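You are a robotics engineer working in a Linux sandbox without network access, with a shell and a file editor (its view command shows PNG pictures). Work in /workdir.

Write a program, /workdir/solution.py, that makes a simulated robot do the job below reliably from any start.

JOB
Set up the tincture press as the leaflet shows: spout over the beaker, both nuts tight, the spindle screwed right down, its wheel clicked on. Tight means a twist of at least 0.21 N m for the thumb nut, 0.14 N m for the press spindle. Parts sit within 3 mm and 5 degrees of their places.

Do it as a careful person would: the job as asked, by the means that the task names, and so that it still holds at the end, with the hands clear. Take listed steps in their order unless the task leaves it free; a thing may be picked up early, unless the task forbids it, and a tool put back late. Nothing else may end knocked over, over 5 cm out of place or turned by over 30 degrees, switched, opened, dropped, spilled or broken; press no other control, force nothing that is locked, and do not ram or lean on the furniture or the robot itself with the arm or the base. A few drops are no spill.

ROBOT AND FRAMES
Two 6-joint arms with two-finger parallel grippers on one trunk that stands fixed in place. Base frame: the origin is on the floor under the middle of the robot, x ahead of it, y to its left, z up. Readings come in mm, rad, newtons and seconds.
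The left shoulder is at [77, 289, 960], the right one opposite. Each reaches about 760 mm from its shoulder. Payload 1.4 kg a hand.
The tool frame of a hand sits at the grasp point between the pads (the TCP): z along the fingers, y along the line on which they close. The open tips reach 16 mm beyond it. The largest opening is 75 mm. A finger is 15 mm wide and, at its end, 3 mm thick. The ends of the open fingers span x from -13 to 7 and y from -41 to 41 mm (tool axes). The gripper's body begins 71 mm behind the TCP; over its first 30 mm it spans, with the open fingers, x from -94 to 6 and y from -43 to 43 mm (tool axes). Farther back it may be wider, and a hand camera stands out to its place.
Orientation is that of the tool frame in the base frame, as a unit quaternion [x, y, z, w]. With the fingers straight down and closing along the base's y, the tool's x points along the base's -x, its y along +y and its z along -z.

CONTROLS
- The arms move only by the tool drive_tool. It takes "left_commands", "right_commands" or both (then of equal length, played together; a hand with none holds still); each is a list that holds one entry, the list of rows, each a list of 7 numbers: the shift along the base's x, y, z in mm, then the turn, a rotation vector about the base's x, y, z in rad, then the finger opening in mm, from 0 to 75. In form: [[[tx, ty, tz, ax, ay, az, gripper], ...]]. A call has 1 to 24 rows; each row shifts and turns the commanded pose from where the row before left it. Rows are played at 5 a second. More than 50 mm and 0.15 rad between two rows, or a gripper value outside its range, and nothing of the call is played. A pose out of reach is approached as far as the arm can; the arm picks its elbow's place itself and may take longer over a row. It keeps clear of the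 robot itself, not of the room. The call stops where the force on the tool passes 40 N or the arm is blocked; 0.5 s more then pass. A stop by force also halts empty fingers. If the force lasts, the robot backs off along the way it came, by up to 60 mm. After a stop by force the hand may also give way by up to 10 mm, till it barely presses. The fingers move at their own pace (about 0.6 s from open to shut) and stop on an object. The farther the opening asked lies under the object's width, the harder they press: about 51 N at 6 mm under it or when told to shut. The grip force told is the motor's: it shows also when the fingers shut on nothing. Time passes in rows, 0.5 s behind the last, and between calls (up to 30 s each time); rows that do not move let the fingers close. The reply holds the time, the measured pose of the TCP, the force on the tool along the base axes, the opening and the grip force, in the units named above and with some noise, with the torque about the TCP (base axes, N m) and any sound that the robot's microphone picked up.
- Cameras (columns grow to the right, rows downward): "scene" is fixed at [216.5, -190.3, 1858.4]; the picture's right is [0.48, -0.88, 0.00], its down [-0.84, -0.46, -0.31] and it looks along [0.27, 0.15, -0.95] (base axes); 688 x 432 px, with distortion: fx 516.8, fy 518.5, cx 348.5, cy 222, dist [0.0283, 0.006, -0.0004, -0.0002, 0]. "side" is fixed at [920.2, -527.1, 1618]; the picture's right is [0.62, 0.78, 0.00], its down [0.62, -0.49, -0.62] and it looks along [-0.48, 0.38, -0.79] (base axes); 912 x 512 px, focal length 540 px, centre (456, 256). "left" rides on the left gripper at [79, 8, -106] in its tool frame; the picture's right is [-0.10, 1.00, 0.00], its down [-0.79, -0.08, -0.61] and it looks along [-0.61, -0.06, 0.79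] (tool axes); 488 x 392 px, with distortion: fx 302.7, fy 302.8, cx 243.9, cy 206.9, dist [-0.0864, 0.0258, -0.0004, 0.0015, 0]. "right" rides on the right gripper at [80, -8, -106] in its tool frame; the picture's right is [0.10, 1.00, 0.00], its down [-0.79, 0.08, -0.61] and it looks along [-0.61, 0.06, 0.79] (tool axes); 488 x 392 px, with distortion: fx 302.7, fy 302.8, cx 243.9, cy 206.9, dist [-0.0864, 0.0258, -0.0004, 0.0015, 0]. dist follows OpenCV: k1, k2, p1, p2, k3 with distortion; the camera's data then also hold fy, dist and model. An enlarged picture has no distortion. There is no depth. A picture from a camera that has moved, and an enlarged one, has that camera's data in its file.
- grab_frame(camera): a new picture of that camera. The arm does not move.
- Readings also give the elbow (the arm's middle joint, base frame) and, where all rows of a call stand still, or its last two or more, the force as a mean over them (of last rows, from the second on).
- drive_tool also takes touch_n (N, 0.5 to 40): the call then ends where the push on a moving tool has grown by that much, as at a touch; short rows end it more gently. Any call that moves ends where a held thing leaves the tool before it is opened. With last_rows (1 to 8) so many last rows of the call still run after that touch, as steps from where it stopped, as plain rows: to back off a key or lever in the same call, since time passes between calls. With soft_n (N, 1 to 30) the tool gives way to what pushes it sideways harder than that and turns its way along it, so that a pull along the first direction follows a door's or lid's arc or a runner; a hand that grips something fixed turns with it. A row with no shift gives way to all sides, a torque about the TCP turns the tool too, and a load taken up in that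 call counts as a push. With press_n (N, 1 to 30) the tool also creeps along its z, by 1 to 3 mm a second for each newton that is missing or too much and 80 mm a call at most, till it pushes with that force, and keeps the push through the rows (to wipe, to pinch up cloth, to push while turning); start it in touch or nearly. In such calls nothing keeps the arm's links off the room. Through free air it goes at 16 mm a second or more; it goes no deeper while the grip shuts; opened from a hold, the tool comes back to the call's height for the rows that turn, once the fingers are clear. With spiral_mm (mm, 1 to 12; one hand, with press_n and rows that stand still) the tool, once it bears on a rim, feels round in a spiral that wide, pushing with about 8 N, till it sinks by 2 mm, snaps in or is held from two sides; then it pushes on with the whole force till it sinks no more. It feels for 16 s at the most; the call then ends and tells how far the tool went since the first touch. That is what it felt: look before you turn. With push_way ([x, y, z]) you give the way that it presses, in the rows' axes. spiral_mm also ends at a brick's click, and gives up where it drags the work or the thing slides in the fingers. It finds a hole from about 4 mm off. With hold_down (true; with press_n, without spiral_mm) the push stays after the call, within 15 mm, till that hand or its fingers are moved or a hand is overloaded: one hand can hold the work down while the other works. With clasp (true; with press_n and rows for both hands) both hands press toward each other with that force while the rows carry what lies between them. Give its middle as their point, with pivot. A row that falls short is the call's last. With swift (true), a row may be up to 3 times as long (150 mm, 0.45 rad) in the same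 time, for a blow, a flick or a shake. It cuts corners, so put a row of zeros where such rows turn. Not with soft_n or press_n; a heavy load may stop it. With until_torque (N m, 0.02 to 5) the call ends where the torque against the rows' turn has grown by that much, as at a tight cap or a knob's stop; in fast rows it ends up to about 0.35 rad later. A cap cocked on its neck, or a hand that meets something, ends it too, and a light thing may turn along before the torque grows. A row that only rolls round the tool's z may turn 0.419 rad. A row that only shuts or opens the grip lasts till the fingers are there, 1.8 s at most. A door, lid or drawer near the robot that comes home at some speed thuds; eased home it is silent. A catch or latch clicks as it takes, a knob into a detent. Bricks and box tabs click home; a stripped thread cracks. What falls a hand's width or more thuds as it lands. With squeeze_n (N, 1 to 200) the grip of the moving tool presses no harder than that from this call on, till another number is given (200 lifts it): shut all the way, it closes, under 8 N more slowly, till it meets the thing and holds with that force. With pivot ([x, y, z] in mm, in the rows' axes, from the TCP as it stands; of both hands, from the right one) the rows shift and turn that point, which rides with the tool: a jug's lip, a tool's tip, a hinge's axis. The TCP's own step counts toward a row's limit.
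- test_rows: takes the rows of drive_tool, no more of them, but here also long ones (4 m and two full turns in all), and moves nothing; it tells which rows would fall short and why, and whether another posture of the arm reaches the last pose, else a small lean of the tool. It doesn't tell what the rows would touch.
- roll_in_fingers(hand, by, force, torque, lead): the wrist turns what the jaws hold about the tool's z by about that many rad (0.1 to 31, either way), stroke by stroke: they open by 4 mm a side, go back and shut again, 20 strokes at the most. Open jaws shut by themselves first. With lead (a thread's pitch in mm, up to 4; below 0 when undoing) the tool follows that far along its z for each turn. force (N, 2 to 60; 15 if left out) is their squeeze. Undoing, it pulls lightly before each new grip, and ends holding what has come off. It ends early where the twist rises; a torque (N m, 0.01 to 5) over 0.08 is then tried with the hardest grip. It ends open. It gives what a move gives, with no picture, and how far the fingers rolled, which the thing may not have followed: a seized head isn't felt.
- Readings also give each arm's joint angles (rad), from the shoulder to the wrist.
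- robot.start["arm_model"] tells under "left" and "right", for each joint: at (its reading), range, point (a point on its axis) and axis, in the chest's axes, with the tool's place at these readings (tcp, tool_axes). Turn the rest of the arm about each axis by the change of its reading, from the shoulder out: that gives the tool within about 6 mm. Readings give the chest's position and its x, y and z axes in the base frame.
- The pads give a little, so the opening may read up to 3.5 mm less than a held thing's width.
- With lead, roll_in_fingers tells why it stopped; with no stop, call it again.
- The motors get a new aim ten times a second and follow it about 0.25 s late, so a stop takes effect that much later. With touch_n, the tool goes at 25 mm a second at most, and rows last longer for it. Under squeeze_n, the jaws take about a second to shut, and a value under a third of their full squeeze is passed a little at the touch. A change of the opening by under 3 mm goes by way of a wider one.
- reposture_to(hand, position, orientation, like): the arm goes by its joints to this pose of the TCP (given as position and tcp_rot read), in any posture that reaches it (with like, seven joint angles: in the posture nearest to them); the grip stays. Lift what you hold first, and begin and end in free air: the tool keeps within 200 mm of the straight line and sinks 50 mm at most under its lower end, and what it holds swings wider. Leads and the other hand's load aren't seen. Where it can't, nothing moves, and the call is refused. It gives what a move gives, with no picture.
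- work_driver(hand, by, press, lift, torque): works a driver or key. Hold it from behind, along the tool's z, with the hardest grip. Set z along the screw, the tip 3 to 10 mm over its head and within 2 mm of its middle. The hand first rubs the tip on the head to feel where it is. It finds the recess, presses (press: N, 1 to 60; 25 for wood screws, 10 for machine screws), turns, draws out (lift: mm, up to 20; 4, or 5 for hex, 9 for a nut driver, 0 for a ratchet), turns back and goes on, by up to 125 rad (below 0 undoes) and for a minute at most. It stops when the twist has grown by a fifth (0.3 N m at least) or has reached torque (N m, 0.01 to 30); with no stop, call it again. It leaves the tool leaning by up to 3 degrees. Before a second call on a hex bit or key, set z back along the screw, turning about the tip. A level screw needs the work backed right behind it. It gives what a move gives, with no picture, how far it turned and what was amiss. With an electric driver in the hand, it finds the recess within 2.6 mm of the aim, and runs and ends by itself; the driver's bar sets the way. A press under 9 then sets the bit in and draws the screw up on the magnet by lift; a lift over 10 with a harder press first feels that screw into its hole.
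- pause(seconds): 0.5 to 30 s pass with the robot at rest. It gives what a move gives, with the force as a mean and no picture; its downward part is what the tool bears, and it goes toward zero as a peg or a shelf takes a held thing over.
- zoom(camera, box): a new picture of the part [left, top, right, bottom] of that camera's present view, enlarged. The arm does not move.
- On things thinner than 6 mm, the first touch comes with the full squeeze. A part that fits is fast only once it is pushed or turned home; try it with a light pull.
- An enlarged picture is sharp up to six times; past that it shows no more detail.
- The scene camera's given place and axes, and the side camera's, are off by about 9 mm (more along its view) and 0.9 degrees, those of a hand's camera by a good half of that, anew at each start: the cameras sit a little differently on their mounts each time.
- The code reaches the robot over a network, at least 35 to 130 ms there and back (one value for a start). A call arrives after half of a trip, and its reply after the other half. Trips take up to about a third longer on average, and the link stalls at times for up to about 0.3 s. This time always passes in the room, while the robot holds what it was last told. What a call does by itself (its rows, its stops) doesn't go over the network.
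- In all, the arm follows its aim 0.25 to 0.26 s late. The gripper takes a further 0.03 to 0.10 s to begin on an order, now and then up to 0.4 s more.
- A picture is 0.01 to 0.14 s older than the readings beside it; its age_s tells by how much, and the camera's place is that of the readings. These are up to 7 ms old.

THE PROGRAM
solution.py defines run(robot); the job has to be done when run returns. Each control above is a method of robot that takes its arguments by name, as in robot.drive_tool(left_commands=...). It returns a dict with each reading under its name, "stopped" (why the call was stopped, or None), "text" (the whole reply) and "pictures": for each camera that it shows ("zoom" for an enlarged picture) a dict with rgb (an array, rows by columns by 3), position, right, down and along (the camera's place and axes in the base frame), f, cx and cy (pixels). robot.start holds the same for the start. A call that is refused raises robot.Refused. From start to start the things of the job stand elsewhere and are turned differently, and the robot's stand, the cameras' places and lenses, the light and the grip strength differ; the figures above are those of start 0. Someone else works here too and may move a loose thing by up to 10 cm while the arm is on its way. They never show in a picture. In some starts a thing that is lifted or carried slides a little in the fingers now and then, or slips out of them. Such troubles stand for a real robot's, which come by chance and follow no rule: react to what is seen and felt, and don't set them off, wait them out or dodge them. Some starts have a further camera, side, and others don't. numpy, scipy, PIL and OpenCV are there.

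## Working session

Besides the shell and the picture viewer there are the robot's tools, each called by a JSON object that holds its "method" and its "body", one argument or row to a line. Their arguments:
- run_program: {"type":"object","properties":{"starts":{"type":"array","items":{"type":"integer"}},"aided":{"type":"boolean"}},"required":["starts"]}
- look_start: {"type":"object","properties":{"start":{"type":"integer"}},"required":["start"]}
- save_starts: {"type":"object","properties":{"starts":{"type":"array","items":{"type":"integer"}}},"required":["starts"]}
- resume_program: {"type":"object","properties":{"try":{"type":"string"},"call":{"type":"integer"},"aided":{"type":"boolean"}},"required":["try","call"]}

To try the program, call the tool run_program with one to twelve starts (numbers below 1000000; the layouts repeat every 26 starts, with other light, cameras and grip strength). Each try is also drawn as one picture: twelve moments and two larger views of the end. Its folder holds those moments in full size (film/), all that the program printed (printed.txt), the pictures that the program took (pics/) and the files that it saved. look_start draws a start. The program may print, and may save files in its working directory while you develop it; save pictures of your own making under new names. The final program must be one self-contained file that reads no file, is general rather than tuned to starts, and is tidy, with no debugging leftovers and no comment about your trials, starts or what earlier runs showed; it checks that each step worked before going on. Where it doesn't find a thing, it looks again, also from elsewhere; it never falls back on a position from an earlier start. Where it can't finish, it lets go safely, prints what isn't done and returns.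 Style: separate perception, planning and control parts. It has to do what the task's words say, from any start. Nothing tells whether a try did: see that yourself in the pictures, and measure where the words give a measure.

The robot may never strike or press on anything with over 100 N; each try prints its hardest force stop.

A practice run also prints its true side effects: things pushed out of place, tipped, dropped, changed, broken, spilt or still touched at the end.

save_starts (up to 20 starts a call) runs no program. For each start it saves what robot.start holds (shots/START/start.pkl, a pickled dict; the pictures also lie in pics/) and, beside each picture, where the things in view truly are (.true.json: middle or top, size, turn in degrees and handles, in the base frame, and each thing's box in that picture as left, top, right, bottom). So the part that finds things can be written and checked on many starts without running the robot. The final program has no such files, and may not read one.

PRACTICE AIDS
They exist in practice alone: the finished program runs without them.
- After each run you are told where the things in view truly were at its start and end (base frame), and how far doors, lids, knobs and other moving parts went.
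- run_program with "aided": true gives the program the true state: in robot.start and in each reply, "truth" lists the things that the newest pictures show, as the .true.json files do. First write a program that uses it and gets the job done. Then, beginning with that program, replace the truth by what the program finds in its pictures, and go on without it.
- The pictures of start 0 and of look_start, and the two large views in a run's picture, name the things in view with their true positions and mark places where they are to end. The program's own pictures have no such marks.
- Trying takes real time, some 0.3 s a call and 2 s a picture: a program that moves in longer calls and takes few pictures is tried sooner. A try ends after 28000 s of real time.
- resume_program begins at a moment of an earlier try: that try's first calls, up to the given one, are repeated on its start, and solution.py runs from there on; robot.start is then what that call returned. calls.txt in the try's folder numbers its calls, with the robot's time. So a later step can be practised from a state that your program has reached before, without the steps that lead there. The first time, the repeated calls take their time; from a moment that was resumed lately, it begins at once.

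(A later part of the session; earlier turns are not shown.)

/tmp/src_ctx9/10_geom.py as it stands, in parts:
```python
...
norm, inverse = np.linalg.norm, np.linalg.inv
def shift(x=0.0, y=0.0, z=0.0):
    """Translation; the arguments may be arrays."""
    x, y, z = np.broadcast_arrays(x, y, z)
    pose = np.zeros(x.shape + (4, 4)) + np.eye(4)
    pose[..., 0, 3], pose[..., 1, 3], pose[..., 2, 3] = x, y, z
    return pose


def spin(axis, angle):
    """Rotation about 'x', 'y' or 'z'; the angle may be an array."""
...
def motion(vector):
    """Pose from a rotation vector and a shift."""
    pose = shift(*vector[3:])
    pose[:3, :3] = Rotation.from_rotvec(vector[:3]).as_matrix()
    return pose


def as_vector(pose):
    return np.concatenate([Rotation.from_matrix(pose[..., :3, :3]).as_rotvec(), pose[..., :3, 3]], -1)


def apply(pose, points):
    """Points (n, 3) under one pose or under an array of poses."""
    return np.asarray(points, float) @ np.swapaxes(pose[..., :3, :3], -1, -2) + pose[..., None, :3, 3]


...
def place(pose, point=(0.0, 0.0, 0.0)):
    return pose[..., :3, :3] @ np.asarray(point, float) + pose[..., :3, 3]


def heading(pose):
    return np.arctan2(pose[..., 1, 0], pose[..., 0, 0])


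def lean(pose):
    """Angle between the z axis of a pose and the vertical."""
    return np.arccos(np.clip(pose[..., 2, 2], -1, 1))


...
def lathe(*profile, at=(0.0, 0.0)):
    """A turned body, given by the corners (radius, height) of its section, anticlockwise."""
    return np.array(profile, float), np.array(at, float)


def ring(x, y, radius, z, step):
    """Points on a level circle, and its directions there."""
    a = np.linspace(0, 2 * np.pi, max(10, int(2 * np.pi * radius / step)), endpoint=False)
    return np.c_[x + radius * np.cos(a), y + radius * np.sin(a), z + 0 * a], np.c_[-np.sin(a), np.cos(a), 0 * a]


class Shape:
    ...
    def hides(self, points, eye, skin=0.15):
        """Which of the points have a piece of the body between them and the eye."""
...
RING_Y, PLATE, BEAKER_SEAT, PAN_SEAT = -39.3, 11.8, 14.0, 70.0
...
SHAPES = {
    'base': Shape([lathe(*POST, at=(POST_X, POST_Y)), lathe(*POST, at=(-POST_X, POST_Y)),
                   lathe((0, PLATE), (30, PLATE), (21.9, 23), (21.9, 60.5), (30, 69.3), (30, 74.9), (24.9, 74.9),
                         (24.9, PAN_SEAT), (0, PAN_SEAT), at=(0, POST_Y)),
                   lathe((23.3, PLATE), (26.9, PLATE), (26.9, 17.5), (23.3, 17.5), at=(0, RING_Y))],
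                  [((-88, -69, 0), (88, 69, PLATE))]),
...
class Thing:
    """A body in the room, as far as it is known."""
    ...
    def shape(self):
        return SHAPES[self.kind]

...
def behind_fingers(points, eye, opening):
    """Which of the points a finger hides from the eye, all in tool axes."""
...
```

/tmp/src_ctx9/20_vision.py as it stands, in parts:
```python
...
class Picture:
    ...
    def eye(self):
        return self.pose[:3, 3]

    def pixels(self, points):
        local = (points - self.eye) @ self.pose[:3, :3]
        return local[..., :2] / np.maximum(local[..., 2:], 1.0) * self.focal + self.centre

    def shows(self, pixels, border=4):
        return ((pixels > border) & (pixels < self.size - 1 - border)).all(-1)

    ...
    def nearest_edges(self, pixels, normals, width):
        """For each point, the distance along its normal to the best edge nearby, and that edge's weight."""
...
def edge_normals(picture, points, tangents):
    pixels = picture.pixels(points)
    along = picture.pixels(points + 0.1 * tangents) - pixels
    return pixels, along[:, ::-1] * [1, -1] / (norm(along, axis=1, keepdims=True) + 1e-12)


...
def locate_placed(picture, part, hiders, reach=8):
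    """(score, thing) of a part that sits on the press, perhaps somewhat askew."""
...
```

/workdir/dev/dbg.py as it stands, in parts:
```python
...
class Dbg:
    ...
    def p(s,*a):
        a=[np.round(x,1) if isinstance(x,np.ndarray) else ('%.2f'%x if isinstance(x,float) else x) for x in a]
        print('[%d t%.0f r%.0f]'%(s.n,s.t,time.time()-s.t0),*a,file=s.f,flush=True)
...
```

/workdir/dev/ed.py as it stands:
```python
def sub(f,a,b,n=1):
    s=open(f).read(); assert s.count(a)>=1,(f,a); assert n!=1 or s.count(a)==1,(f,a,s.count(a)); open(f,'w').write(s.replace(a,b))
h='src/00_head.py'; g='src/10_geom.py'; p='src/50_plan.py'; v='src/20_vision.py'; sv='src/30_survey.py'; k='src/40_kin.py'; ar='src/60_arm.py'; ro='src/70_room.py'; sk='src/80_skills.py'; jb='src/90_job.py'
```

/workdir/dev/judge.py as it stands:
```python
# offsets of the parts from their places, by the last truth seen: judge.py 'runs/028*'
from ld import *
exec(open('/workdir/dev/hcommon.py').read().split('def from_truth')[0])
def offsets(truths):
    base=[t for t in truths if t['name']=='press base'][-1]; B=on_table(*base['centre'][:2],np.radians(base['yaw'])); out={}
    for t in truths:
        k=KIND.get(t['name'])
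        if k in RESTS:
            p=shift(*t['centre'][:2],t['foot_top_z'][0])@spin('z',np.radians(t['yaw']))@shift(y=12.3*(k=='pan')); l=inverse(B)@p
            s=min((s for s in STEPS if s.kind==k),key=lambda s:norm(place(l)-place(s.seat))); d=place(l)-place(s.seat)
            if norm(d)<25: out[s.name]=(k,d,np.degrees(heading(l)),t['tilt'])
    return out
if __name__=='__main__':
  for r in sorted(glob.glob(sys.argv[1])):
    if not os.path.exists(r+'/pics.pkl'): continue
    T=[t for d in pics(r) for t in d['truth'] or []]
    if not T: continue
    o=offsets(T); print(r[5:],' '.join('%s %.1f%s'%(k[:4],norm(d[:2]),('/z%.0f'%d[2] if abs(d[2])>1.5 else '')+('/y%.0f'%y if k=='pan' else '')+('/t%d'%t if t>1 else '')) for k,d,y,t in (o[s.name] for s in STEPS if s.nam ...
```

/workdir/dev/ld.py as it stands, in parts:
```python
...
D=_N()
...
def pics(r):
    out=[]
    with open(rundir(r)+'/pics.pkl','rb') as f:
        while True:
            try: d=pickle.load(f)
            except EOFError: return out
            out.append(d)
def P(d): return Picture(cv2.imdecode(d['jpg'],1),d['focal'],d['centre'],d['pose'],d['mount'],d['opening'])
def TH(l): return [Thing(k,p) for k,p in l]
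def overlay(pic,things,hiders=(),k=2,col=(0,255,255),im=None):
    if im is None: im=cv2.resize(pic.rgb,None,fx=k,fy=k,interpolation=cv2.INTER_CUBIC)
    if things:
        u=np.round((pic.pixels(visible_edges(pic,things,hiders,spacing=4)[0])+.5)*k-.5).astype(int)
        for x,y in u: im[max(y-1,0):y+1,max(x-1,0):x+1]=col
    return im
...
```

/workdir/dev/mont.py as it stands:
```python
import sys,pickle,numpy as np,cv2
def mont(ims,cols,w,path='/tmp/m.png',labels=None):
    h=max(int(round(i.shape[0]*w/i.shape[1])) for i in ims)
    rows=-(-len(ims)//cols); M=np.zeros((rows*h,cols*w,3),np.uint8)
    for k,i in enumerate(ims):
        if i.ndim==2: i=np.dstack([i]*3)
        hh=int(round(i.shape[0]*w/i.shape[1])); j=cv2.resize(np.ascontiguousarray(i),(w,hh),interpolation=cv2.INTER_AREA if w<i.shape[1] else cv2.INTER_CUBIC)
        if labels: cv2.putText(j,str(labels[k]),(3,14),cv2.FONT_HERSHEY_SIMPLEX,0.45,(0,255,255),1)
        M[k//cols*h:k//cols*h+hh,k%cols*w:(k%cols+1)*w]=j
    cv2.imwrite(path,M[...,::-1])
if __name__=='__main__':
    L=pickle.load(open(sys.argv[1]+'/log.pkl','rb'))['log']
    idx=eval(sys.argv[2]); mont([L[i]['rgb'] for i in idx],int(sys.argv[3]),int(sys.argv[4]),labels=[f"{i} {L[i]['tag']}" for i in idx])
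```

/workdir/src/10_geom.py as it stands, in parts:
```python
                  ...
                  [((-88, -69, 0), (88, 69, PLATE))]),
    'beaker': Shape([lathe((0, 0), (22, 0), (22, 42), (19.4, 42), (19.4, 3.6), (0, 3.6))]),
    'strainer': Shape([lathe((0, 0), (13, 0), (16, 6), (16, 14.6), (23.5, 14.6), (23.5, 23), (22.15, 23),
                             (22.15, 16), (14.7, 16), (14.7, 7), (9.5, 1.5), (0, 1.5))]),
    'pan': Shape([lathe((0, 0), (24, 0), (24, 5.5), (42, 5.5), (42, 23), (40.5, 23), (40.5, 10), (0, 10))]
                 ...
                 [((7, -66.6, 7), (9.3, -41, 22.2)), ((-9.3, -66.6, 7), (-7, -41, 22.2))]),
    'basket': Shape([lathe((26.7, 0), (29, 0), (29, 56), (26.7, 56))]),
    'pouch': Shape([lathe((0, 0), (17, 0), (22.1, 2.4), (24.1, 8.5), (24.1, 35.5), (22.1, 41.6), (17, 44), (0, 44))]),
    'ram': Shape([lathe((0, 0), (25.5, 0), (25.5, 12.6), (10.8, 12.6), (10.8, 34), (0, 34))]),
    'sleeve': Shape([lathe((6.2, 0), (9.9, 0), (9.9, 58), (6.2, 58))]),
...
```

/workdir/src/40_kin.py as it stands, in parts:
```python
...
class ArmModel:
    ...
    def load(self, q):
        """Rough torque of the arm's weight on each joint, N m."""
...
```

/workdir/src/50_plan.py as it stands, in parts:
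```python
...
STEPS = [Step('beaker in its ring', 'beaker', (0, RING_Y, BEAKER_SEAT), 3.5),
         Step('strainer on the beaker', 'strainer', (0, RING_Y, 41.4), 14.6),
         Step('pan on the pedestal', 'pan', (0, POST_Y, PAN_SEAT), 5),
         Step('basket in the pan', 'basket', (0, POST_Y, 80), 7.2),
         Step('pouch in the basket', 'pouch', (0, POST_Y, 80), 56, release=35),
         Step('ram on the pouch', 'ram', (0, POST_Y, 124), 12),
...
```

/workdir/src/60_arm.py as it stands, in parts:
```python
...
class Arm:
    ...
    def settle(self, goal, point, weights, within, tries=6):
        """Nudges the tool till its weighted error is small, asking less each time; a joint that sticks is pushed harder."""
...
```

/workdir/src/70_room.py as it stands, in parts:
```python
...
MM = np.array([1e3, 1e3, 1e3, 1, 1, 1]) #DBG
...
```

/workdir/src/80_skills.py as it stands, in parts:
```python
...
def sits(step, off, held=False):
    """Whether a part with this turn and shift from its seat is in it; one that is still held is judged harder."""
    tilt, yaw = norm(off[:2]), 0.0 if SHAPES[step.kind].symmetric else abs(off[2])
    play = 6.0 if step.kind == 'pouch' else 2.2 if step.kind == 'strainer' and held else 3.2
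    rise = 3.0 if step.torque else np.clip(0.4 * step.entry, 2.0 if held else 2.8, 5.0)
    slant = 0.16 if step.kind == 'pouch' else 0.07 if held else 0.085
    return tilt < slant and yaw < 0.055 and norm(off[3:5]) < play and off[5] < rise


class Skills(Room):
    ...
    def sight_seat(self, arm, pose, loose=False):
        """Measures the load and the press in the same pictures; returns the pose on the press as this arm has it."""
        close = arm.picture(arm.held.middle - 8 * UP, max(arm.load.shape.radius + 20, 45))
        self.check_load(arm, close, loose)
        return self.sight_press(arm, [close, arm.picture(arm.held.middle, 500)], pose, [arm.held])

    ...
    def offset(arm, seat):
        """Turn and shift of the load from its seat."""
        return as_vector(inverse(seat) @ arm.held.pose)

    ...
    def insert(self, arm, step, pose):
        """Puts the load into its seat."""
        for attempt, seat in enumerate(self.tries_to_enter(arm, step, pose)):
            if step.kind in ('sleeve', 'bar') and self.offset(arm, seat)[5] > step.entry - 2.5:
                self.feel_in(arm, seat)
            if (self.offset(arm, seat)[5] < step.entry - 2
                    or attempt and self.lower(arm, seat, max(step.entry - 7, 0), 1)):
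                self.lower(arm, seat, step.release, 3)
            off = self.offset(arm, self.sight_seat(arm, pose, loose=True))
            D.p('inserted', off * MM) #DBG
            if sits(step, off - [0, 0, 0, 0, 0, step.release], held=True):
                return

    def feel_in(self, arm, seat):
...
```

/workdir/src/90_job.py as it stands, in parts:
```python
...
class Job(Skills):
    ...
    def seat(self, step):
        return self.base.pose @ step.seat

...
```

```bash
cd /workdir; sed -n 20,60p dev/ld.py; grep -n "def pic" -A12 src/*.py dev/*.py | head -30; ls runs | tr '\n' ' '
```

```text
def TH(l): return [Thing(k,p) for k,p in l]
def overlay(pic,things,hiders=(),k=2,col=(0,255,255),im=None):
    if im is None: im=cv2.resize(pic.rgb,None,fx=k,fy=k,interpolation=cv2.INTER_CUBIC)
    if things:
        u=np.round((pic.pixels(visible_edges(pic,things,hiders,spacing=4)[0])+.5)*k-.5).astype(int)
        for x,y in u: im[max(y-1,0):y+1,max(x-1,0):x+1]=col
    return im
def show(r,idx,cols=3,w=488,raw=False):
    L=pics(r); idx=[i for i in idx if i<len(L)]
    mont([overlay(P(L[i]),[] if raw else TH(L[i]['things']),TH(L[i]['hiders'])) for i in idx],cols,w,labels=['%d %s'%(i,L[i]['tag']) for i in idx])
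def ck(r,n):
    st=pickle.load(open(rundir(r)+'/ck_%d.pkl'%n,'rb')); things=TH(st['things']); models={s:ArmModel(s,a[0],a[1]) for s,a in st['arms'].items()}
    return st,things,[things[i] for i in st['press']],models
if __name__=='__main__':
    a=sys.argv; show(a[1],eval(a[2]),int(a[3]) if len(a)>3 else 3,int(a[4]) if len(a)>4 else 488,len(a)>5)
src/60_arm.py:274:    def picture(self, point, radius):
src/60_arm.py-275-        """A picture of the hand's camera that holds a ball round the point."""
src/60_arm.py-276-        mount = self.model.mount
src/60_arm.py-277-        whole = self.rig.lens(self.side, self.tool @ mount)
src/60_arm.py-278-        data = self.rig.zoom(self.side, whole.pixels(point), whole.size[1] / 2 / (radius * whole.scale(point)))
src/60_arm.py-279-        return Picture(data['rgb'], data['f'], (data['cx'], data['cy']), self.tool @ mount, mount, self.width)
src/60_arm.py-280-
src/60_arm.py-281-
--
dev/dbg.py:12:    def pic(s,tag,picture,things,hiders=(),**extra):
dev/dbg.py-13-        s.k+=1
dev/dbg.py-14-        d=dict(tag=tag,n=s.n,jpg=cv2.imencode('.png',picture.rgb)[1],focal=picture.focal,centre=picture.centre+.5,pose=picture.pose,mount=picture.mount,opening=picture.opening,
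dev/dbg.py-15-               things=[(t.kind,t.pose.copy()) for t in things],hiders=[(t.kind,t.pose.copy()) for t in hiders],truth=getattr(s,'truth',None),**extra)
dev/dbg.py-16-        with open('pics.pkl','ab') as f: pickle.dump(d,f)
dev/dbg.py-17-        return '#%d'%(s.k-1)
dev/dbg.py-18-    def save(s,job,tag):
dev/dbg.py-19-        st=job.state(); pickle.dump(st,open('ck_%d.pkl'%s.n,'wb')); s.p('CHECKPOINT',tag,s.n); pickle.dump(s.tr,open('track.pkl','wb'))
dev/dbg.py-20-np.set_printoptions(suppress=True,linewidth=200)
dev/dbg.py-21-D=Dbg() if 'NODBG' not in globals() else None
--
dev/ld.py:12:def pics(r):
dev/ld.py-13-    out=[]
dev/ld.py-14-    with open(rundir(r)+'/pics.pkl','rb') as f:
dev/ld.py-15-        while True:
dev/ld.py-16-            try: d=pickle.load(f)
dev/ld.py-17-            except EOFError: return out
dev/ld.py-18-            out.append(d)
dev/ld.py-19-def P(d): return Picture(cv2.imdecode(d['jpg'],1),d['focal'],d['centre'],d['pose'],d['mount'],d['opening'])
dev/ld.py-20-def TH(l): return [Thing(k,p) for k,p in l]
dev/ld.py-21-def overlay(pic,things,hiders=(),k=2,col=(0,255,255),im=None):
001_start0 004_start0 005_start1 006_start1 007_start0 008_start0 009_start0 010_start0 011_start15 012_start10 012_start12 012_start13 012_start14 012_start2 012_start3 012_start4 012_start6 012_start8 012_start9 013_start1 014_start1 014_start4 015_start1 015_start11 015_start8 016_start1 017_start1 018_start1 019_start1 020_start1 021_start1 022_start27 022_start53 023_start1 023_start53 023_start79 024_start1 024_start13 024_start52 025_start1 025_start13 025_start4 025_start52 025_start7 026_start10 026_start2 026_start3 026_start4 026_start5 026_start6 026_start7 026_start9 027_start2 028_start0 028_start1 028_start10 028_start11 028_start12 028_start13 028_start5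 028_start8 030_start0 031_start0 031_start10 031_start27 031_start31 031_start33 031_start36 031_start37 031_start39 031_start41 031_start62 
```

```bash
cd /workdir; cat > dev/pl.py <<'EOF'
# measured against true offsets of placed parts
from judge import *
rows=[]
for r in sorted(glob.glob('/workdir/runs/02[1-9]*')+glob.glob('/workdir/runs/03[2-9]*')):
    if not os.path.exists(r+'/pics.pkl'): continue
    L=pics(r); T=[]
    for i,d in enumerate(L):
        T+=d['truth'] or []
        if d['tag']!='placed': continue
        k,pose=d['things'][0]
        if k not in('strainer','pan','basket','pouch','ram','beaker') or not d['hiders']: continue
        B=d['hiders'][0][1]; s=[s for s in STEPS if s.kind==k][0]; seat=B@s.seat
        try: o=offsets(T)
        except IndexError: continue
        if s.name not in o: continue
        m=inverse(seat)@pose; ray=place(inverse(seat),place(d['pose']))-SHAPES[k].middle; ray/=norm(ray); h=ray[:2]/norm(ray[:2])
        mid=place(m,SHAPES[k].middle)-SHAPES[k].middle
        e=mid[:2]-o[s.name][1][:2]
        rows.append((k,r[14:],ray[2],mid[2],e@h,h[0]*e[1]-h[1]*e[0],norm(mid[:2]),norm(o[s.name][1][:2]),lean(m),np.degrees(heading(m)),o[s.name][2],mid[:2]@h,o[s.name][1][:2]@h))
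pickle.dump(rows,open('/tmp/pl.pkl','wb'))
for k in ('beaker','strainer','pan','basket','pouch','ram'):
    R=[x for x in rows if x[0]==k]; A=np.array([x[2:] for x in R]); print(k,len(R),'sin,z,e_along,e_across mean',A[:,:4].mean(0),'sd',A[:,:4].std(0),'corr z/along %.2f'%np.corrcoef(A[:,1],A[:,2])[0,1],'true along',A[:,-1].mean().round(2))
    if k in('strainer','pouch'):
        for x in sorted(R,key=lambda x:x[2]): print('   ',x[1].ljust(12),'sin %.2f z %5.2f along %5.2f across %5.2f meas %.1f true %.1f tilt %.3f'%x[2:9],'true along %.1f'%x[-1])
EOF
cd dev; time python3 pl.py
```

```text
beaker 18 sin,z,e_along,e_across mean [ 0.83  0.59  0.43 -0.08] sd [0.15 0.52 0.64 0.34] corr z/along -0.81 true along -0.02
strainer 19 sin,z,e_along,e_across mean [ 0.83  2.1   1.53 -0.14] sd [0.15 2.95 1.87 0.39] corr z/along 0.78 true along -0.86
    028_start0   sin 0.47 z  0.26 along  1.02 across  0.17 meas 3.0 true 4.0 tilt 0.004 true along -3.7
    028_start5   sin 0.61 z  1.25 along  3.48 across -0.20 meas 1.7 true 4.8 tilt 0.023 true along -4.7
    024_start52  sin 0.61 z  1.17 along  3.51 across -0.22 meas 1.3 true 4.8 tilt 0.022 true along -4.8
    026_start5   sin 0.63 z  1.16 along  2.60 across -0.53 meas 1.0 true 3.6 tilt 0.025 true along -3.6
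    026_start4   sin 0.65 z  0.44 along  2.25 across -0.17 meas 1.7 true 4.0 tilt 0.022 true along -3.9
    028_start13  sin 0.76 z  1.47 along  1.00 across -0.15 meas 1.5 true 0.9 tilt 0.004 true along 0.3
    028_start8   sin 0.87 z  1.50 along  0.84 across -0.25 meas 0.9 true 1.2 tilt 0.013 true along -0.4
    028_start1   sin 0.88 z  1.11 along  0.24 across  0.26 meas 1.6 true 1.6 tilt 0.010 true along 1.0
    026_start7   sin 0.89 z  1.50 along  1.20 across -0.67 meas 1.2 true 2.6 tilt 0.009 true along -2.1
    024_start13  sin 0.90 z  1.75 along  0.40 across  0.26 meas 1.8 true 1.5 tilt 0.011 true along 1.3
    028_start12  sin 0.90 z  1.63 along  1.36 across -0.05 meas 0.7 true 1.0 tilt 0.007 true along -0.9
    028_start0   sin 0.90 z 14.43 along  8.13 across -0.31 meas 13.1 true 6.2 tilt 0.113 true along 4.0
    024_start1   sin 0.91 z  1.39 along  0.68 across  0.21 meas 1.9 true 1.3 tilt 0.009 true along 0.8
    028_start11  sin 0.94 z  1.54 along  1.33 across  0.34 meas 0.3 true 1.6 tilt 0.014 true along -1.6
    026_start6   sin 0.95 z  1.39 along  0.21 across  0.66 meas 0.7 true 1.1 tilt 0.003 true along 0.4
    026_start3   sin 0.95 z  1.74 along  0.13 across -0.09 meas 1.2 true 1.1 tilt 0.016 true along 0.7
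    028_start10  sin 0.95 z  2.40 along  0.49 across -0.80 meas 0.8 true 0.6 tilt 0.012 true along 0.3
    026_start9   sin 0.95 z  2.20 along -0.02 across -0.22 meas 1.3 true 1.2 tilt 0.013 true along -1.2
    026_start2   sin 0.99 z  1.55 along  0.21 across -0.92 meas 1.9 true 1.7 tilt 0.012 true along 1.6
pan 19 sin,z,e_along,e_across mean [ 0.71  0.54 -0.09 -0.03] sd [0.16 3.1  0.71 0.53] corr z/along 0.64 true along 0.46
basket 17 sin,z,e_along,e_across mean [0.83 1.19 0.38 0.03] sd [0.14 1.63 0.87 0.71] corr z/along 0.33 true along 0.11
pouch 15 sin,z,e_along,e_across mean [ 0.93  0.46 -0.08 -0.11] sd [0.06 1.17 1.02 0.99] corr z/along 0.40 true along 0.55
    028_start1   sin 0.75 z  0.51 along -0.71 across -0.68 meas 1.3 true 2.2 tilt 0.015 true along 1.1
    028_start5   sin 0.84 z -0.98 along  1.16 across -0.02 meas 1.2 true 1.1 tilt 0.030 true along -0.5
    026_start6   sin 0.91 z  0.85 along  1.79 across  0.02 meas 0.8 true 1.3 tilt 0.015 true along -1.2
    028_start8   sin 0.91 z  0.79 along  0.40 across  0.51 meas 0.8 true 0.1 tilt 0.015 true along 0.0
    028_start10  sin 0.92 z -3.26 along -2.46 across -0.92 meas 0.9 true 2.5 tilt 0.022 true along 2.0
    026_start2   sin 0.92 z  0.10 along -0.71 across  0.76 meas 1.5 true 2.5 tilt 0.014 true along 1.9
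    026_start3   sin 0.92 z  0.20 along  0.68 across  1.08 meas 2.3 true 3.1 tilt 0.033 true along 0.4
    026_start4   sin 0.92 z  0.93 along -0.55 across -2.32 meas 2.5 true 4.9 tilt 0.008 true along 1.0
    028_start12  sin 0.94 z  1.63 along  0.07 across -0.61 meas 0.8 true 0.2 tilt 0.019 true along 0.2
    026_start5   sin 0.96 z  1.24 along  0.27 across  0.24 meas 3.3 true 3.4 tilt 0.016 true along 2.0
    028_start11  sin 0.97 z  0.39 along  0.33 across  0.20 meas 2.7 true 2.4 tilt 0.030 true along 2.3
    026_start7   sin 0.99 z  0.97 along  0.23 across -1.43 meas 0.7 true 1.9 tilt 0.011 true along -0.8
    028_start13  sin 0.99 z  1.44 along -0.84 across  0.55 meas 2.2 true 2.0 tilt 0.013 true along 1.2
    024_start1   sin 1.00 z  1.08 along -1.36 across -0.73 meas 1.7 true 0.2 tilt 0.008 true along -0.0
    024_start13  sin 1.00 z  1.01 along  0.58 across  1.70 meas 1.2 true 1.4 tilt 0.012 true along -1.2
ram 15 sin,z,e_along,e_across mean [0.85 1.76 0.45 0.06] sd [0.1  0.59 0.76 0.79] corr z/along -0.19 true along 0.1
real	0m22.469s
user	0m19.954s
sys	0m2.082s
```

```bash
cd /workdir/dev; cat > /tmp/t.py <<'EOF'
import sys; sys.path.insert(0,'/workdir/dev')
from judge import *
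out=[];data=[]
for r in sorted(glob.glob('/workdir/runs/02[4-9]*')):
    if not os.path.exists(r+'/pics.pkl'): continue
    L=pics(r); T=[]
    for i,d in enumerate(L):
        T+=d['truth'] or []
        if d['tag']=='placed' and d['things'][0][0]=='strainer':
            s=STEPS[1]; o=offsets(T); seat=d['hiders'][0][1]@s.seat; tr=seat@shift(*o[s.name][1][:2])
            if abs(place(inverse(seat)@d['things'][0][1])[2])<5: data.append((r[14:],d,tr))
pickle.dump(data,open('/tmp/str.pkl','wb'))
for n,d,tr in data:
    if n in('028_start5','026_start4','028_start12'):
        out+=[overlay(P(d),[]),overlay(P(d),TH(d['things']),TH(d['hiders'])),overlay(P(d),[Thing('strainer',tr)],TH(d['hiders']))]
mont([o[140:640,200:780] for o in out],3,580)
EOF
python3 /tmp/t.py
```

```text
(no output)
```

View /tmp/m.png

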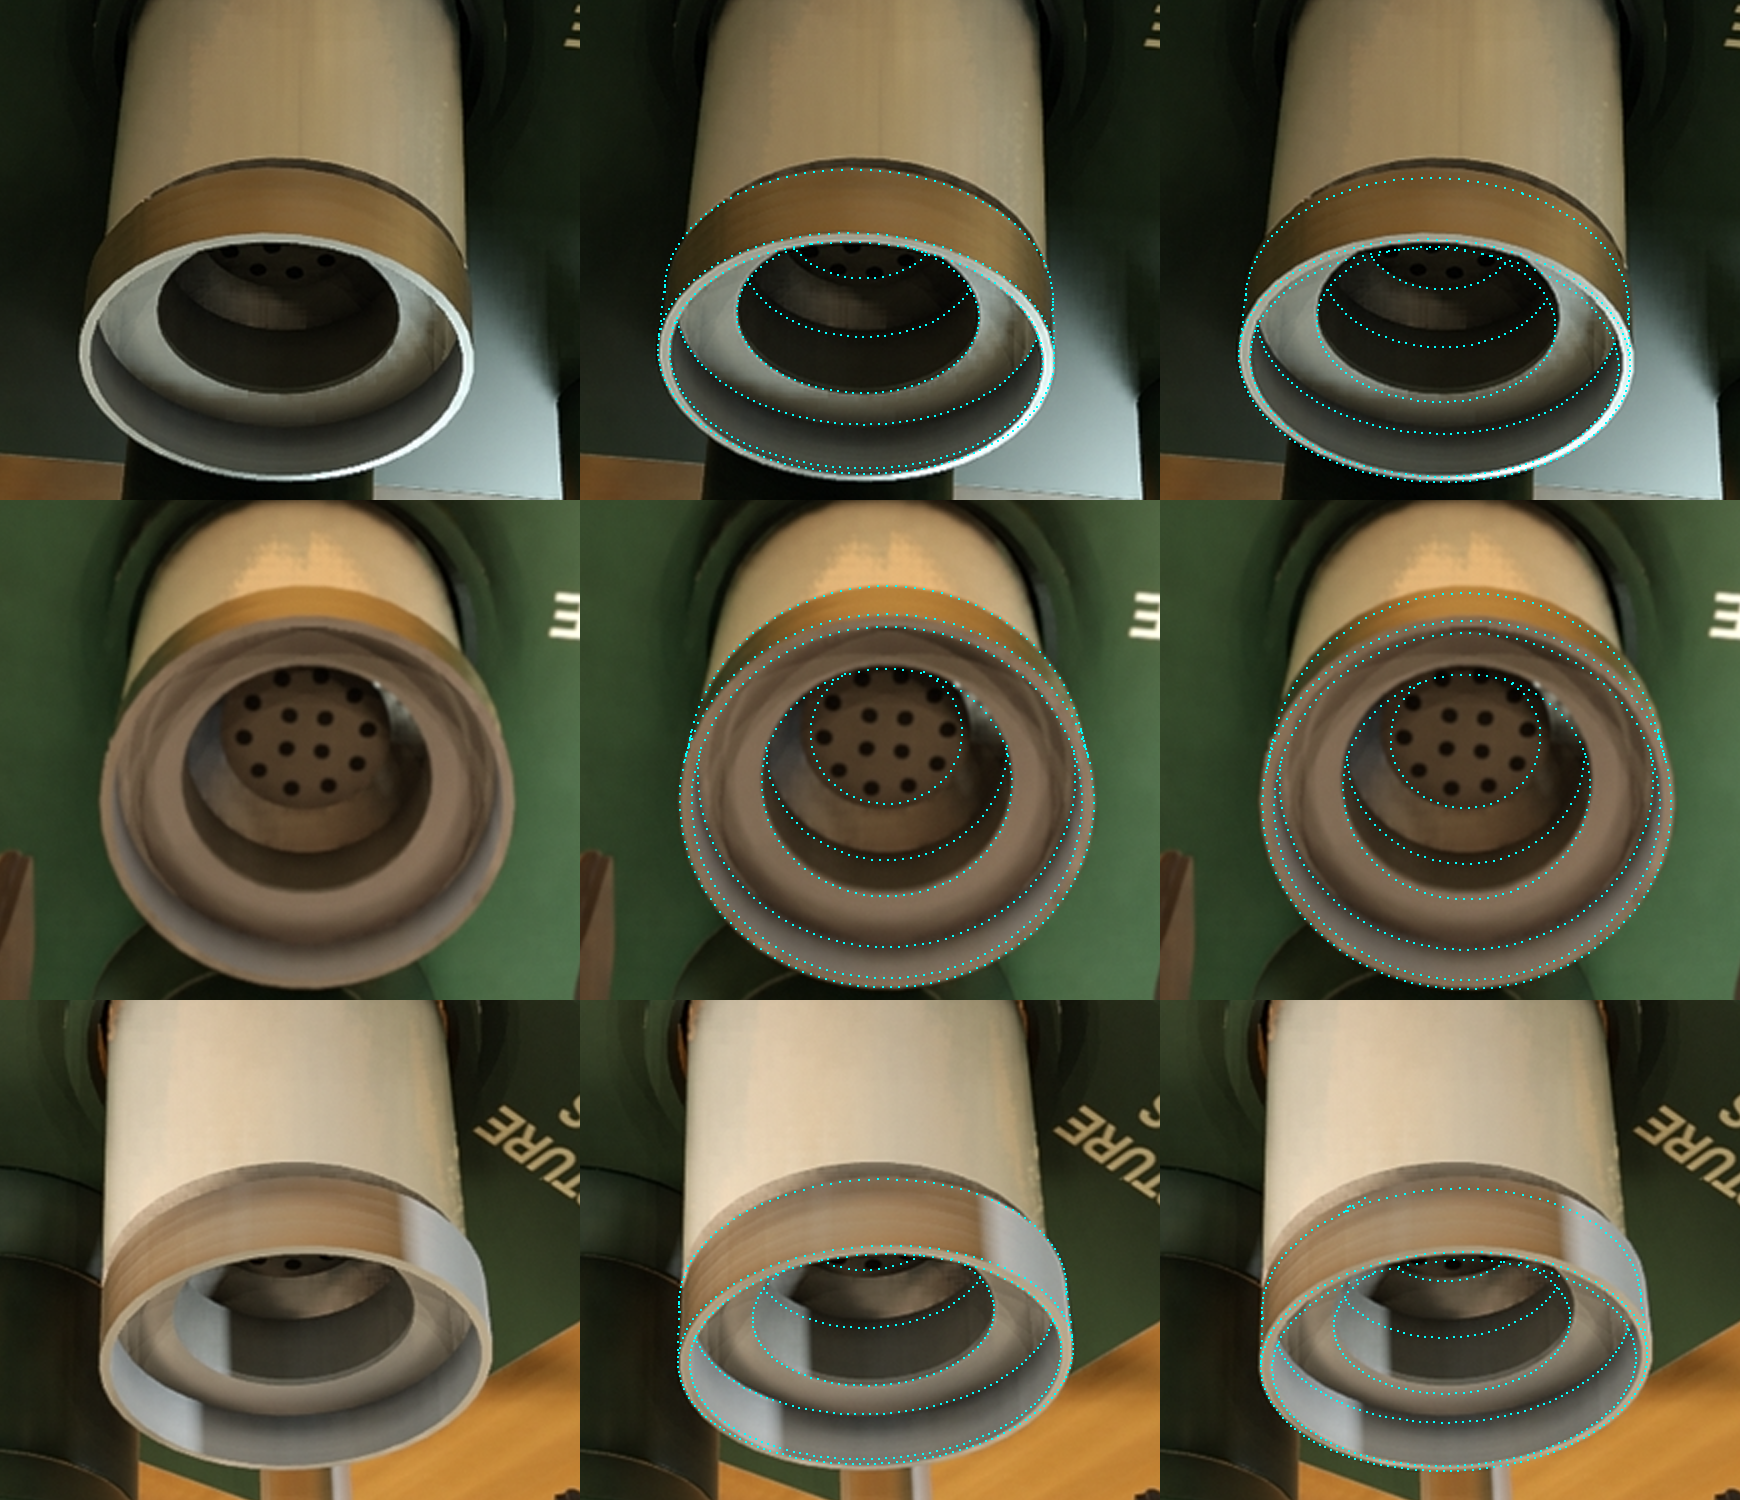

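```bash
cd /workdir/dev; cat > prof.py <<'EOF'
# refit the circles of a turned part to pictures with true poses: prof.py kind
from judge import *
kind=sys.argv[1]; step=[s for s in STEPS if s.kind==kind][0]; data=[]
for r in sorted(glob.glob('/workdir/runs/02[4-9]*')+glob.glob('/workdir/runs/03[2-9]*')):
    if not os.path.exists(r+'/pics.pkl'): continue
    T=[]
    for d in pics(r):
        T+=d['truth'] or []
        if d['tag']=='placed' and d['things'][0][0]==kind:
            o=offsets(T)
            if step.name not in o: continue
            seat=d['hiders'][0][1]@step.seat; tr=seat@shift(*o[step.name][1][:2])
            if kind=='pan': tr=tr@spin('z',heading(inverse(seat)@d['things'][0][1]))
            if abs(place(inverse(seat)@d['things'][0][1])[2])<3.5: data.append((P(d),tr,TH(d['hiders']),inverse(tr)@d['things'][0][1]))
sh=SHAPES[kind]; C0=np.array([c[2:] for c in sh.circles if not c[:2].any()]); n=len(C0)
def pts(pic,pose,hid,c,c0):
    p0,t=ring(0,0,*c0,1.0); seen=~sh.hides(p0,place(inverse(pose),pic.eye)); w=apply(pose,p0)
    for h in hid: seen&=~h.shape.hides(apply(inverse(h.pose),w),place(inverse(h.pose),pic.eye))
    seen&=pic.shows(pic.pixels(w))&~behind_fingers(apply(pic.mount@inverse(pic.pose),w),pic.mount[:3,3],pic.opening)
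    return np.c_[p0[seen,:2]/c0[0],np.zeros(seen.sum())],t[seen]
V=[[pts(pic,tr@f,hid,c,c) for c in C0] for pic,tr,hid,f in data]
x=np.r_[C0.ravel(),np.ravel([as_vector(f) for *_,f in data])]
sig=np.r_[np.full(2*n,1.0),np.tile([.006,.006,.01,.5,.5,.3],len(data))]; x0=np.r_[C0.ravel(),np.zeros(6*len(data))]
def proj(x,i,j):
    pic,tr=data[i][:2]; pose=tr@motion(x[2*n+6*i:][:6]); u,t=V[i][j]
    return edge_normals(pic,apply(pose,u*x[2*j]+[0,0,x[2*j+1]]),t@pose[:3,:3].T)
for width in (1.5,2,2,2,1.5,1.5,1.2,1.2,1.2):
    A=np.diag(1/sig**2); b=-(x-x0)/sig**2; W=np.zeros(n); N=np.zeros(n)
    for i in range(len(data)):
        for j in range(n):
            if len(V[i][j][0])<5: continue
            px,nm=proj(x,i,j); off,w=data[i][0].nearest_edges(px,nm,width); idx=[2*j,2*j+1]+list(range(2*n+6*i,2*n+6*i+6))
            J=np.stack([((proj(x+1e-4*np.eye(len(x))[k],i,j)[0]-px)*nm).sum(1)/1e-4 for k in idx],1)
            A[np.ix_(idx,idx)]+=J.T@(J*w[:,None])/2; b[idx]+=J.T@(w*off)/2; W[j]+=w.sum(); N[j]+=len(w)
    x+=np.linalg.solve(A,b)
for j in range(n): print(C0[j],'->',x[2*j:2*j+2],'weight %.2f n %d'%(W[j]/max(N[j],1),N[j]))
X=x[2*n:].reshape(-1,6); print('poses rms',np.sqrt((X**2).mean(0))*[1e3,1e3,1e3,1,1,1],len(data))
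EOF
for k in strainer beaker; do python3 prof.py $k > /tmp/$k.txt & done; wait; for k in basket ram; do python3 prof.py $k > /tmp/$k.txt & done; wait; python3 prof.py pan > /tmp/pan.txt; tail -n 20 /tmp/{strainer,beaker,basket,ram,pan}.txt
```

```text
==> /tmp/strainer.txt <==
[13.  0.] -> [13.  0.] weight 0.00 n 0
[16.  6.] -> [16.  6.] weight 0.00 n 0
[16.  14.6] -> [16.  14.6] weight 0.00 n 0
[23.5 14.6] -> [23.65 14.  ] weight 0.64 n 1145
[23.5 23. ] -> [23.71 23.14] weight 0.91 n 2646
[22.15 23.  ] -> [22.4 23.1] weight 0.83 n 2502
[22.15 16.  ] -> [22.34 15.25] weight 0.43 n 1445
[14.7 16. ] -> [14.89 14.97] weight 0.88 n 1556
[14.7  7. ] -> [14.93  4.33] weight 0.47 n 830
[9.5 1.5] -> [9.77 1.71] weight 0.24 n 743
poses rms [4.8  2.4  0.   0.46 0.55 0.27] 18

==> /tmp/beaker.txt <==
[22.  0.] -> [21.84 -0.73] weight 0.41 n 549
[22. 42.] -> [22.23 41.55] weight 0.90 n 2459
[19.4 42. ] -> [19.56 41.55] weight 0.86 n 2162
[19.4  3.6] -> [19.7   3.49] weight 0.52 n 774
poses rms [4.92 2.6  0.   0.33 0.5  0.3 ] 18

==> /tmp/basket.txt <==
[26.7  0. ] -> [27.24 -0.34] weight 0.63 n 860
[29.  0.] -> [29.16  0.04] weight 0.37 n 711
[29. 56.] -> [29.08 56.69] weight 0.74 n 2700
[26.7 56. ] -> [26.56 55.78] weight 0.76 n 2492
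poses rms [3.69 6.45 0.01 0.53 0.63 0.6 ] 16

==> /tmp/ram.txt <==
[25.5  0. ] -> [25.08  0.6 ] weight 0.20 n 201
[25.5 12.6] -> [25.75 13.37] weight 0.83 n 2192
[10.8 12.6] -> [10.95 14.41] weight 0.38 n 513
[10.8 34. ] -> [10.82 34.67] weight 0.77 n 1005
poses rms [8.71 6.24 0.   0.57 0.75 0.44] 15

==> /tmp/pan.txt <==
[24.  0.] -> [24.  0.] weight 0.00 n 0
[24.   5.5] -> [24.   5.5] weight 0.00 n 0
[42.   5.5] -> [42.17  6.41] weight 0.69 n 1049
[42. 23.] -> [42.28 22.42] weight 0.66 n 3288
[40.5 23. ] -> [39.64 22.64] weight 0.61 n 3176
[40.5 10. ] -> [40.03  9.42] weight 0.38 n 2000
poses rms [3.94 2.87 0.01 0.52 0.51 0.46] 18
```

```bash
cd /workdir; cat > /tmp/e3.py <<'EOF'
exec(open('/workdir/dev/ed.py').read())
sub(g,"lathe((0, 0), (22, 0), (22, 42), (19.4, 42), (19.4, 3.6), (0, 3.6))","lathe((0, 0), (22.2, 0), (22.2, 41.6), (19.6, 41.6), (19.6, 3.5), (0, 3.5))")
sub(g,'''(13, 0), (16, 6), (16, 14.6), (23.5, 14.6), (23.5, 23), (22.15, 23),
                             (22.15, 16), (14.7, 16), (14.7, 7), (9.5, 1.5), (0, 1.5))''','''(13, 0), (16.2, 4), (16.2, 14), (23.7, 14), (23.7, 23.1), (22.4, 23.1),
                             (22.4, 15.1), (14.9, 15.1), (14.9, 4.4), (9.8, 1.6), (0, 1.6))''')
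sub(g,"lathe((26.7, 0), (29, 0), (29, 56), (26.7, 56))","lathe((26.7, 0), (29.1, 0), (29.1, 56.2), (26.7, 56.2))")
sub(g,"(25.5, 0), (25.5, 12.6), (10.8, 12.6), (10.8, 34), (0, 34)","(25.7, 0), (25.7, 12.7), (10.9, 12.7), (10.9, 34), (0, 34)")
sub(p,"(0, RING_Y, 41.4), 14.6)","(0, RING_Y, 41.5), 14.2)")
EOF
python3 /tmp/e3.py; cd dev; cat > pl2.py <<'EOF'
from judge import *
def work(r):
    rows=[]; T=[]
    for d in pics(r):
        T+=d['truth'] or []
        if d['tag']!='placed': continue
        k,pose=d['things'][0]
        if k not in('strainer','pan','basket','ram','beaker') or not d['hiders']: continue
        B=d['hiders'][0][1]; s=[s for s in STEPS if s.kind==k][0]; seat=B@s.seat; o=offsets(T)
        if s.name not in o or abs(place(inverse(seat)@pose)[2])>4: continue
        pose=locate_placed(P(d),Thing(k,pose),TH(d['hiders']))[1].pose
        m=inverse(seat)@pose; ray=place(inverse(seat),place(d['pose']))-SHAPES[k].middle; ray/=norm(ray); h=ray[:2]/norm(ray[:2])
        mid=place(m,SHAPES[k].middle)-SHAPES[k].middle; e=mid[:2]-o[s.name][1][:2]
        rows.append((k,r[14:],ray[2],mid[2],e@h,h[0]*e[1]-h[1]*e[0]))
    return rows
rows=sum((work(r) for r in sorted(glob.glob('/workdir/runs/02[1-9]*')+glob.glob('/workdir/runs/03[2-9]*')) if os.path.exists(r+'/pics.pkl')),[])
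for k in ('beaker','strainer','pan','basket','ram'):
    R=[x for x in rows if x[0]==k]; A=np.array([x[2:] for x in R]); s=A[:,0]; c=np.sqrt(1-s*s)
    print(k,len(R),'sin,z,along,across',A.mean(0),A.std(0),'rms along %.2f'%np.sqrt((A[:,2]**2).mean()),'projected',[round(float(np.sqrt(((A[:,2]-A[:,1]*s*c/(s*s+q))**2).mean())),2) for q in (0,.15,.4,1)])
    if k=='strainer': print(A[np.argsort(s)])
EOF
python3 pl2.py
```

```text
beaker 18 sin,z,along,across [ 0.83 -0.11 -0.19 -0.08] [0.15 0.41 0.41 0.34] rms along 0.46 projected [0.73, 0.65, 0.58, 0.52]
strainer 18 sin,z,along,across [ 0.82 -0.09  0.04 -0.1 ] [0.15 0.39 0.75 0.4 ] rms along 0.75 projected [0.63, 0.65, 0.67, 0.7]
[[ 0.46 -0.63 -0.71  0.15]
 [ 0.61  0.38  1.66 -0.22]
 [ 0.61  0.3   1.72 -0.23]
 [ 0.63  0.32  0.86 -0.52]
 [ 0.65 -0.49  0.37 -0.14]
 [ 0.76  0.2  -0.03 -0.14]
 [ 0.87 -0.35 -0.45 -0.18]
 [ 0.88 -0.62 -0.81  0.33]
 [ 0.89 -0.29  0.06 -0.62]
 [ 0.9   0.05 -0.46  0.34]
 [ 0.9  -0.11  0.5   0.02]
 [ 0.91 -0.26 -0.18  0.21]
 [ 0.94 -0.25  0.52  0.34]
 [ 0.95 -0.4  -0.49  0.73]
 [ 0.95 -0.43 -0.78 -0.05]
 [ 0.95  0.7  -0.04 -0.7 ]
 [ 0.95  0.44 -0.77 -0.21]
 [ 0.99 -0.26 -0.18 -0.87]]
pan 18 sin,z,along,across [ 0.7  -0.13 -0.16  0.03] [0.17 0.76 0.76 0.62] rms along 0.77 projected [0.94, 0.6, 0.59, 0.65]
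basket 16 sin,z,along,across [0.83 0.36 0.14 0.09] [0.14 1.01 0.85 0.72] rms along 0.86 projected [0.66, 0.66, 0.68, 0.73]
ram 15 sin,z,along,across [ 0.85  0.87 -0.05  0.06] [0.1  0.68 0.7  0.79] rms along 0.70 projected [1.02, 0.88, 0.79, 0.73]
```

```bash
cd /workdir; cat > /tmp/e4.py <<'EOF'
exec(open('/workdir/dev/ed.py').read())
sub(sk,'''    play = 6.0 if step.kind == 'pouch' else 2.2 if step.kind == 'strainer' and held else 3.2
''','''    play = 6.0 if step.kind == 'pouch' else 4.5 if step.kind == 'strainer' and held else 3.2
    play = 2.6 if step.kind in ('strainer', 'basket') and not held else play
''')
sub(sk,'''            off = self.offset(arm, self.sight_seat(arm, pose, loose=True))
            D.p('inserted', off * MM) #DBG
            if sits(step, off - [0, 0, 0, 0, 0, step.release], held=True):
                return
''','''            seat = self.sight_seat(arm, pose, loose=True)
            D.p('inserted', self.offset(arm, seat) * MM) #DBG
            if sits(step, self.offset(arm, shift(z=step.release) @ seat), held=True):
                return self.centre(arm, step, pose, seat)

    def centre(self, arm, step, pose, seat):
        """Eases a load that has play in its seat to the middle of that, just off its floor."""
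        twist = 0 if arm.load.shape.symmetric else 35
        for attempt in range(3 * (step.kind not in ('sleeve', 'bar'))):
            if norm(self.offset(arm, seat) * [0, 0, twist, 1, 1, 0]) < 0.9 + 0.3 * attempt:
                return
            goal = shift(z=step.release + 1.2) @ seat @ inverse(arm.load.pose)
            arm.settle(goal, place(arm.load.pose), np.array([20, 20, 3 + twist, 1, 1, 0.6]), 0.55)
            seat = self.sight_seat(arm, pose)
            D.p('centred', self.offset(arm, seat) * MM) #DBG
''')
EOF
python3 /tmp/e4.py; cat dev/tsv.py; cat dev/sv.py | head -40
```

```text
exec(open('/workdir/dev/sv.py').read())
def one(s):
    pic,base,truth,_=cached(s); th=fixed(s)+[base]; F=workplace(th); t=time.time()
    off=place(base.pose)-[t for t in truth if t['name']=='press base'][0]['centre']; off[2]=0; txt=f'{s}:'
    f=find_parts(pic,[st.kind for st in STEPS],th,(F,(-560,-240),(560,400)),lambda t:True)
    def nm(x):
        t=min(truth,key=lambda t:norm((x.middle-off-t['centre'])[:2])); d=norm((x.middle-off-t['centre'])[:2])
        return ('!'+KIND[t['name']][:4] if KIND[t['name']]!=x.kind else ('/%d:%d'%(np.degrees(lean(x.pose)),t['tilt']) if max(np.degrees(lean(x.pose)),t['tilt'])>3 else '')+('d%d'%d if d>4 else '')) if d<15 else '!-'
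    for x in f: txt+=' %s%.2f%s'%(x.kind[:4],x.score,nm(x))
    bad=sorted([(a,b) for a,b in D.rivals if '!' in nm(b)],key=lambda e:-e[0])[:4]
    print(txt,'n=%d'%len(f),'| BAD',*['%s%.2f%s/%d'%(b.kind[:4],a,nm(b),np.degrees(lean(b.pose))) for a,b in bad],'%.0fs'%(time.time()-t),flush=True)
pmap(one,SV if len(sys.argv)<2 else eval(sys.argv[1]))
exec(open('/workdir/dev/ld.py').read().split("if __name__")[0]); exec(open('/workdir/dev/hcommon.py').read())
SV=(2,3,4,6,8,9,10,12,13,14)
def mosaic(s):
    L=pickle.load(open(f'/workdir/runs/012_start{s}/log.pkl','rb'))['log']; tiles=[l for l in L if l['tag']=='tile']; truth=[l for l in L if l['tag']=='full'][0]['truth']
    area=np.array([(x,y,740) for x in (-100,1050) for y in (-750,900)],float)
    return top_view(tiles,given_camera_pose(tiles[0]),area),truth
def cached(s):
    rgb,f,c,pose,blank,b,truth,boards=pickle.load(open(f'/tmp/sv{s}.pkl','rb')); pic=Picture(rgb,f,c,pose); pic.blank=blank
    return pic,Thing('base',b),truth,[Thing('board',p) for _,p in boards]
def crop(pic,things,middle,r,k=3):
    u=pic.pixels(middle).astype(int); n=int(r*pic.scale(middle)); lo=np.maximum(u-n,0)
    sub=Picture(np.ascontiguousarray(pic.rgb[lo[1]:u[1]+n,lo[0]:u[0]+n]),pic.focal,pic.centre+.5-lo,pic.pose); return overlay(sub,things,k=k)
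def fixed(s): return TH(pickle.load(open(f'/tmp/fx{s}.pkl','rb')))
def pmap(f,l):
    import multiprocessing as mp
    cv2.setNumThreads(1)
    with mp.Pool(2) as p: return p.map(f,l,1)
```

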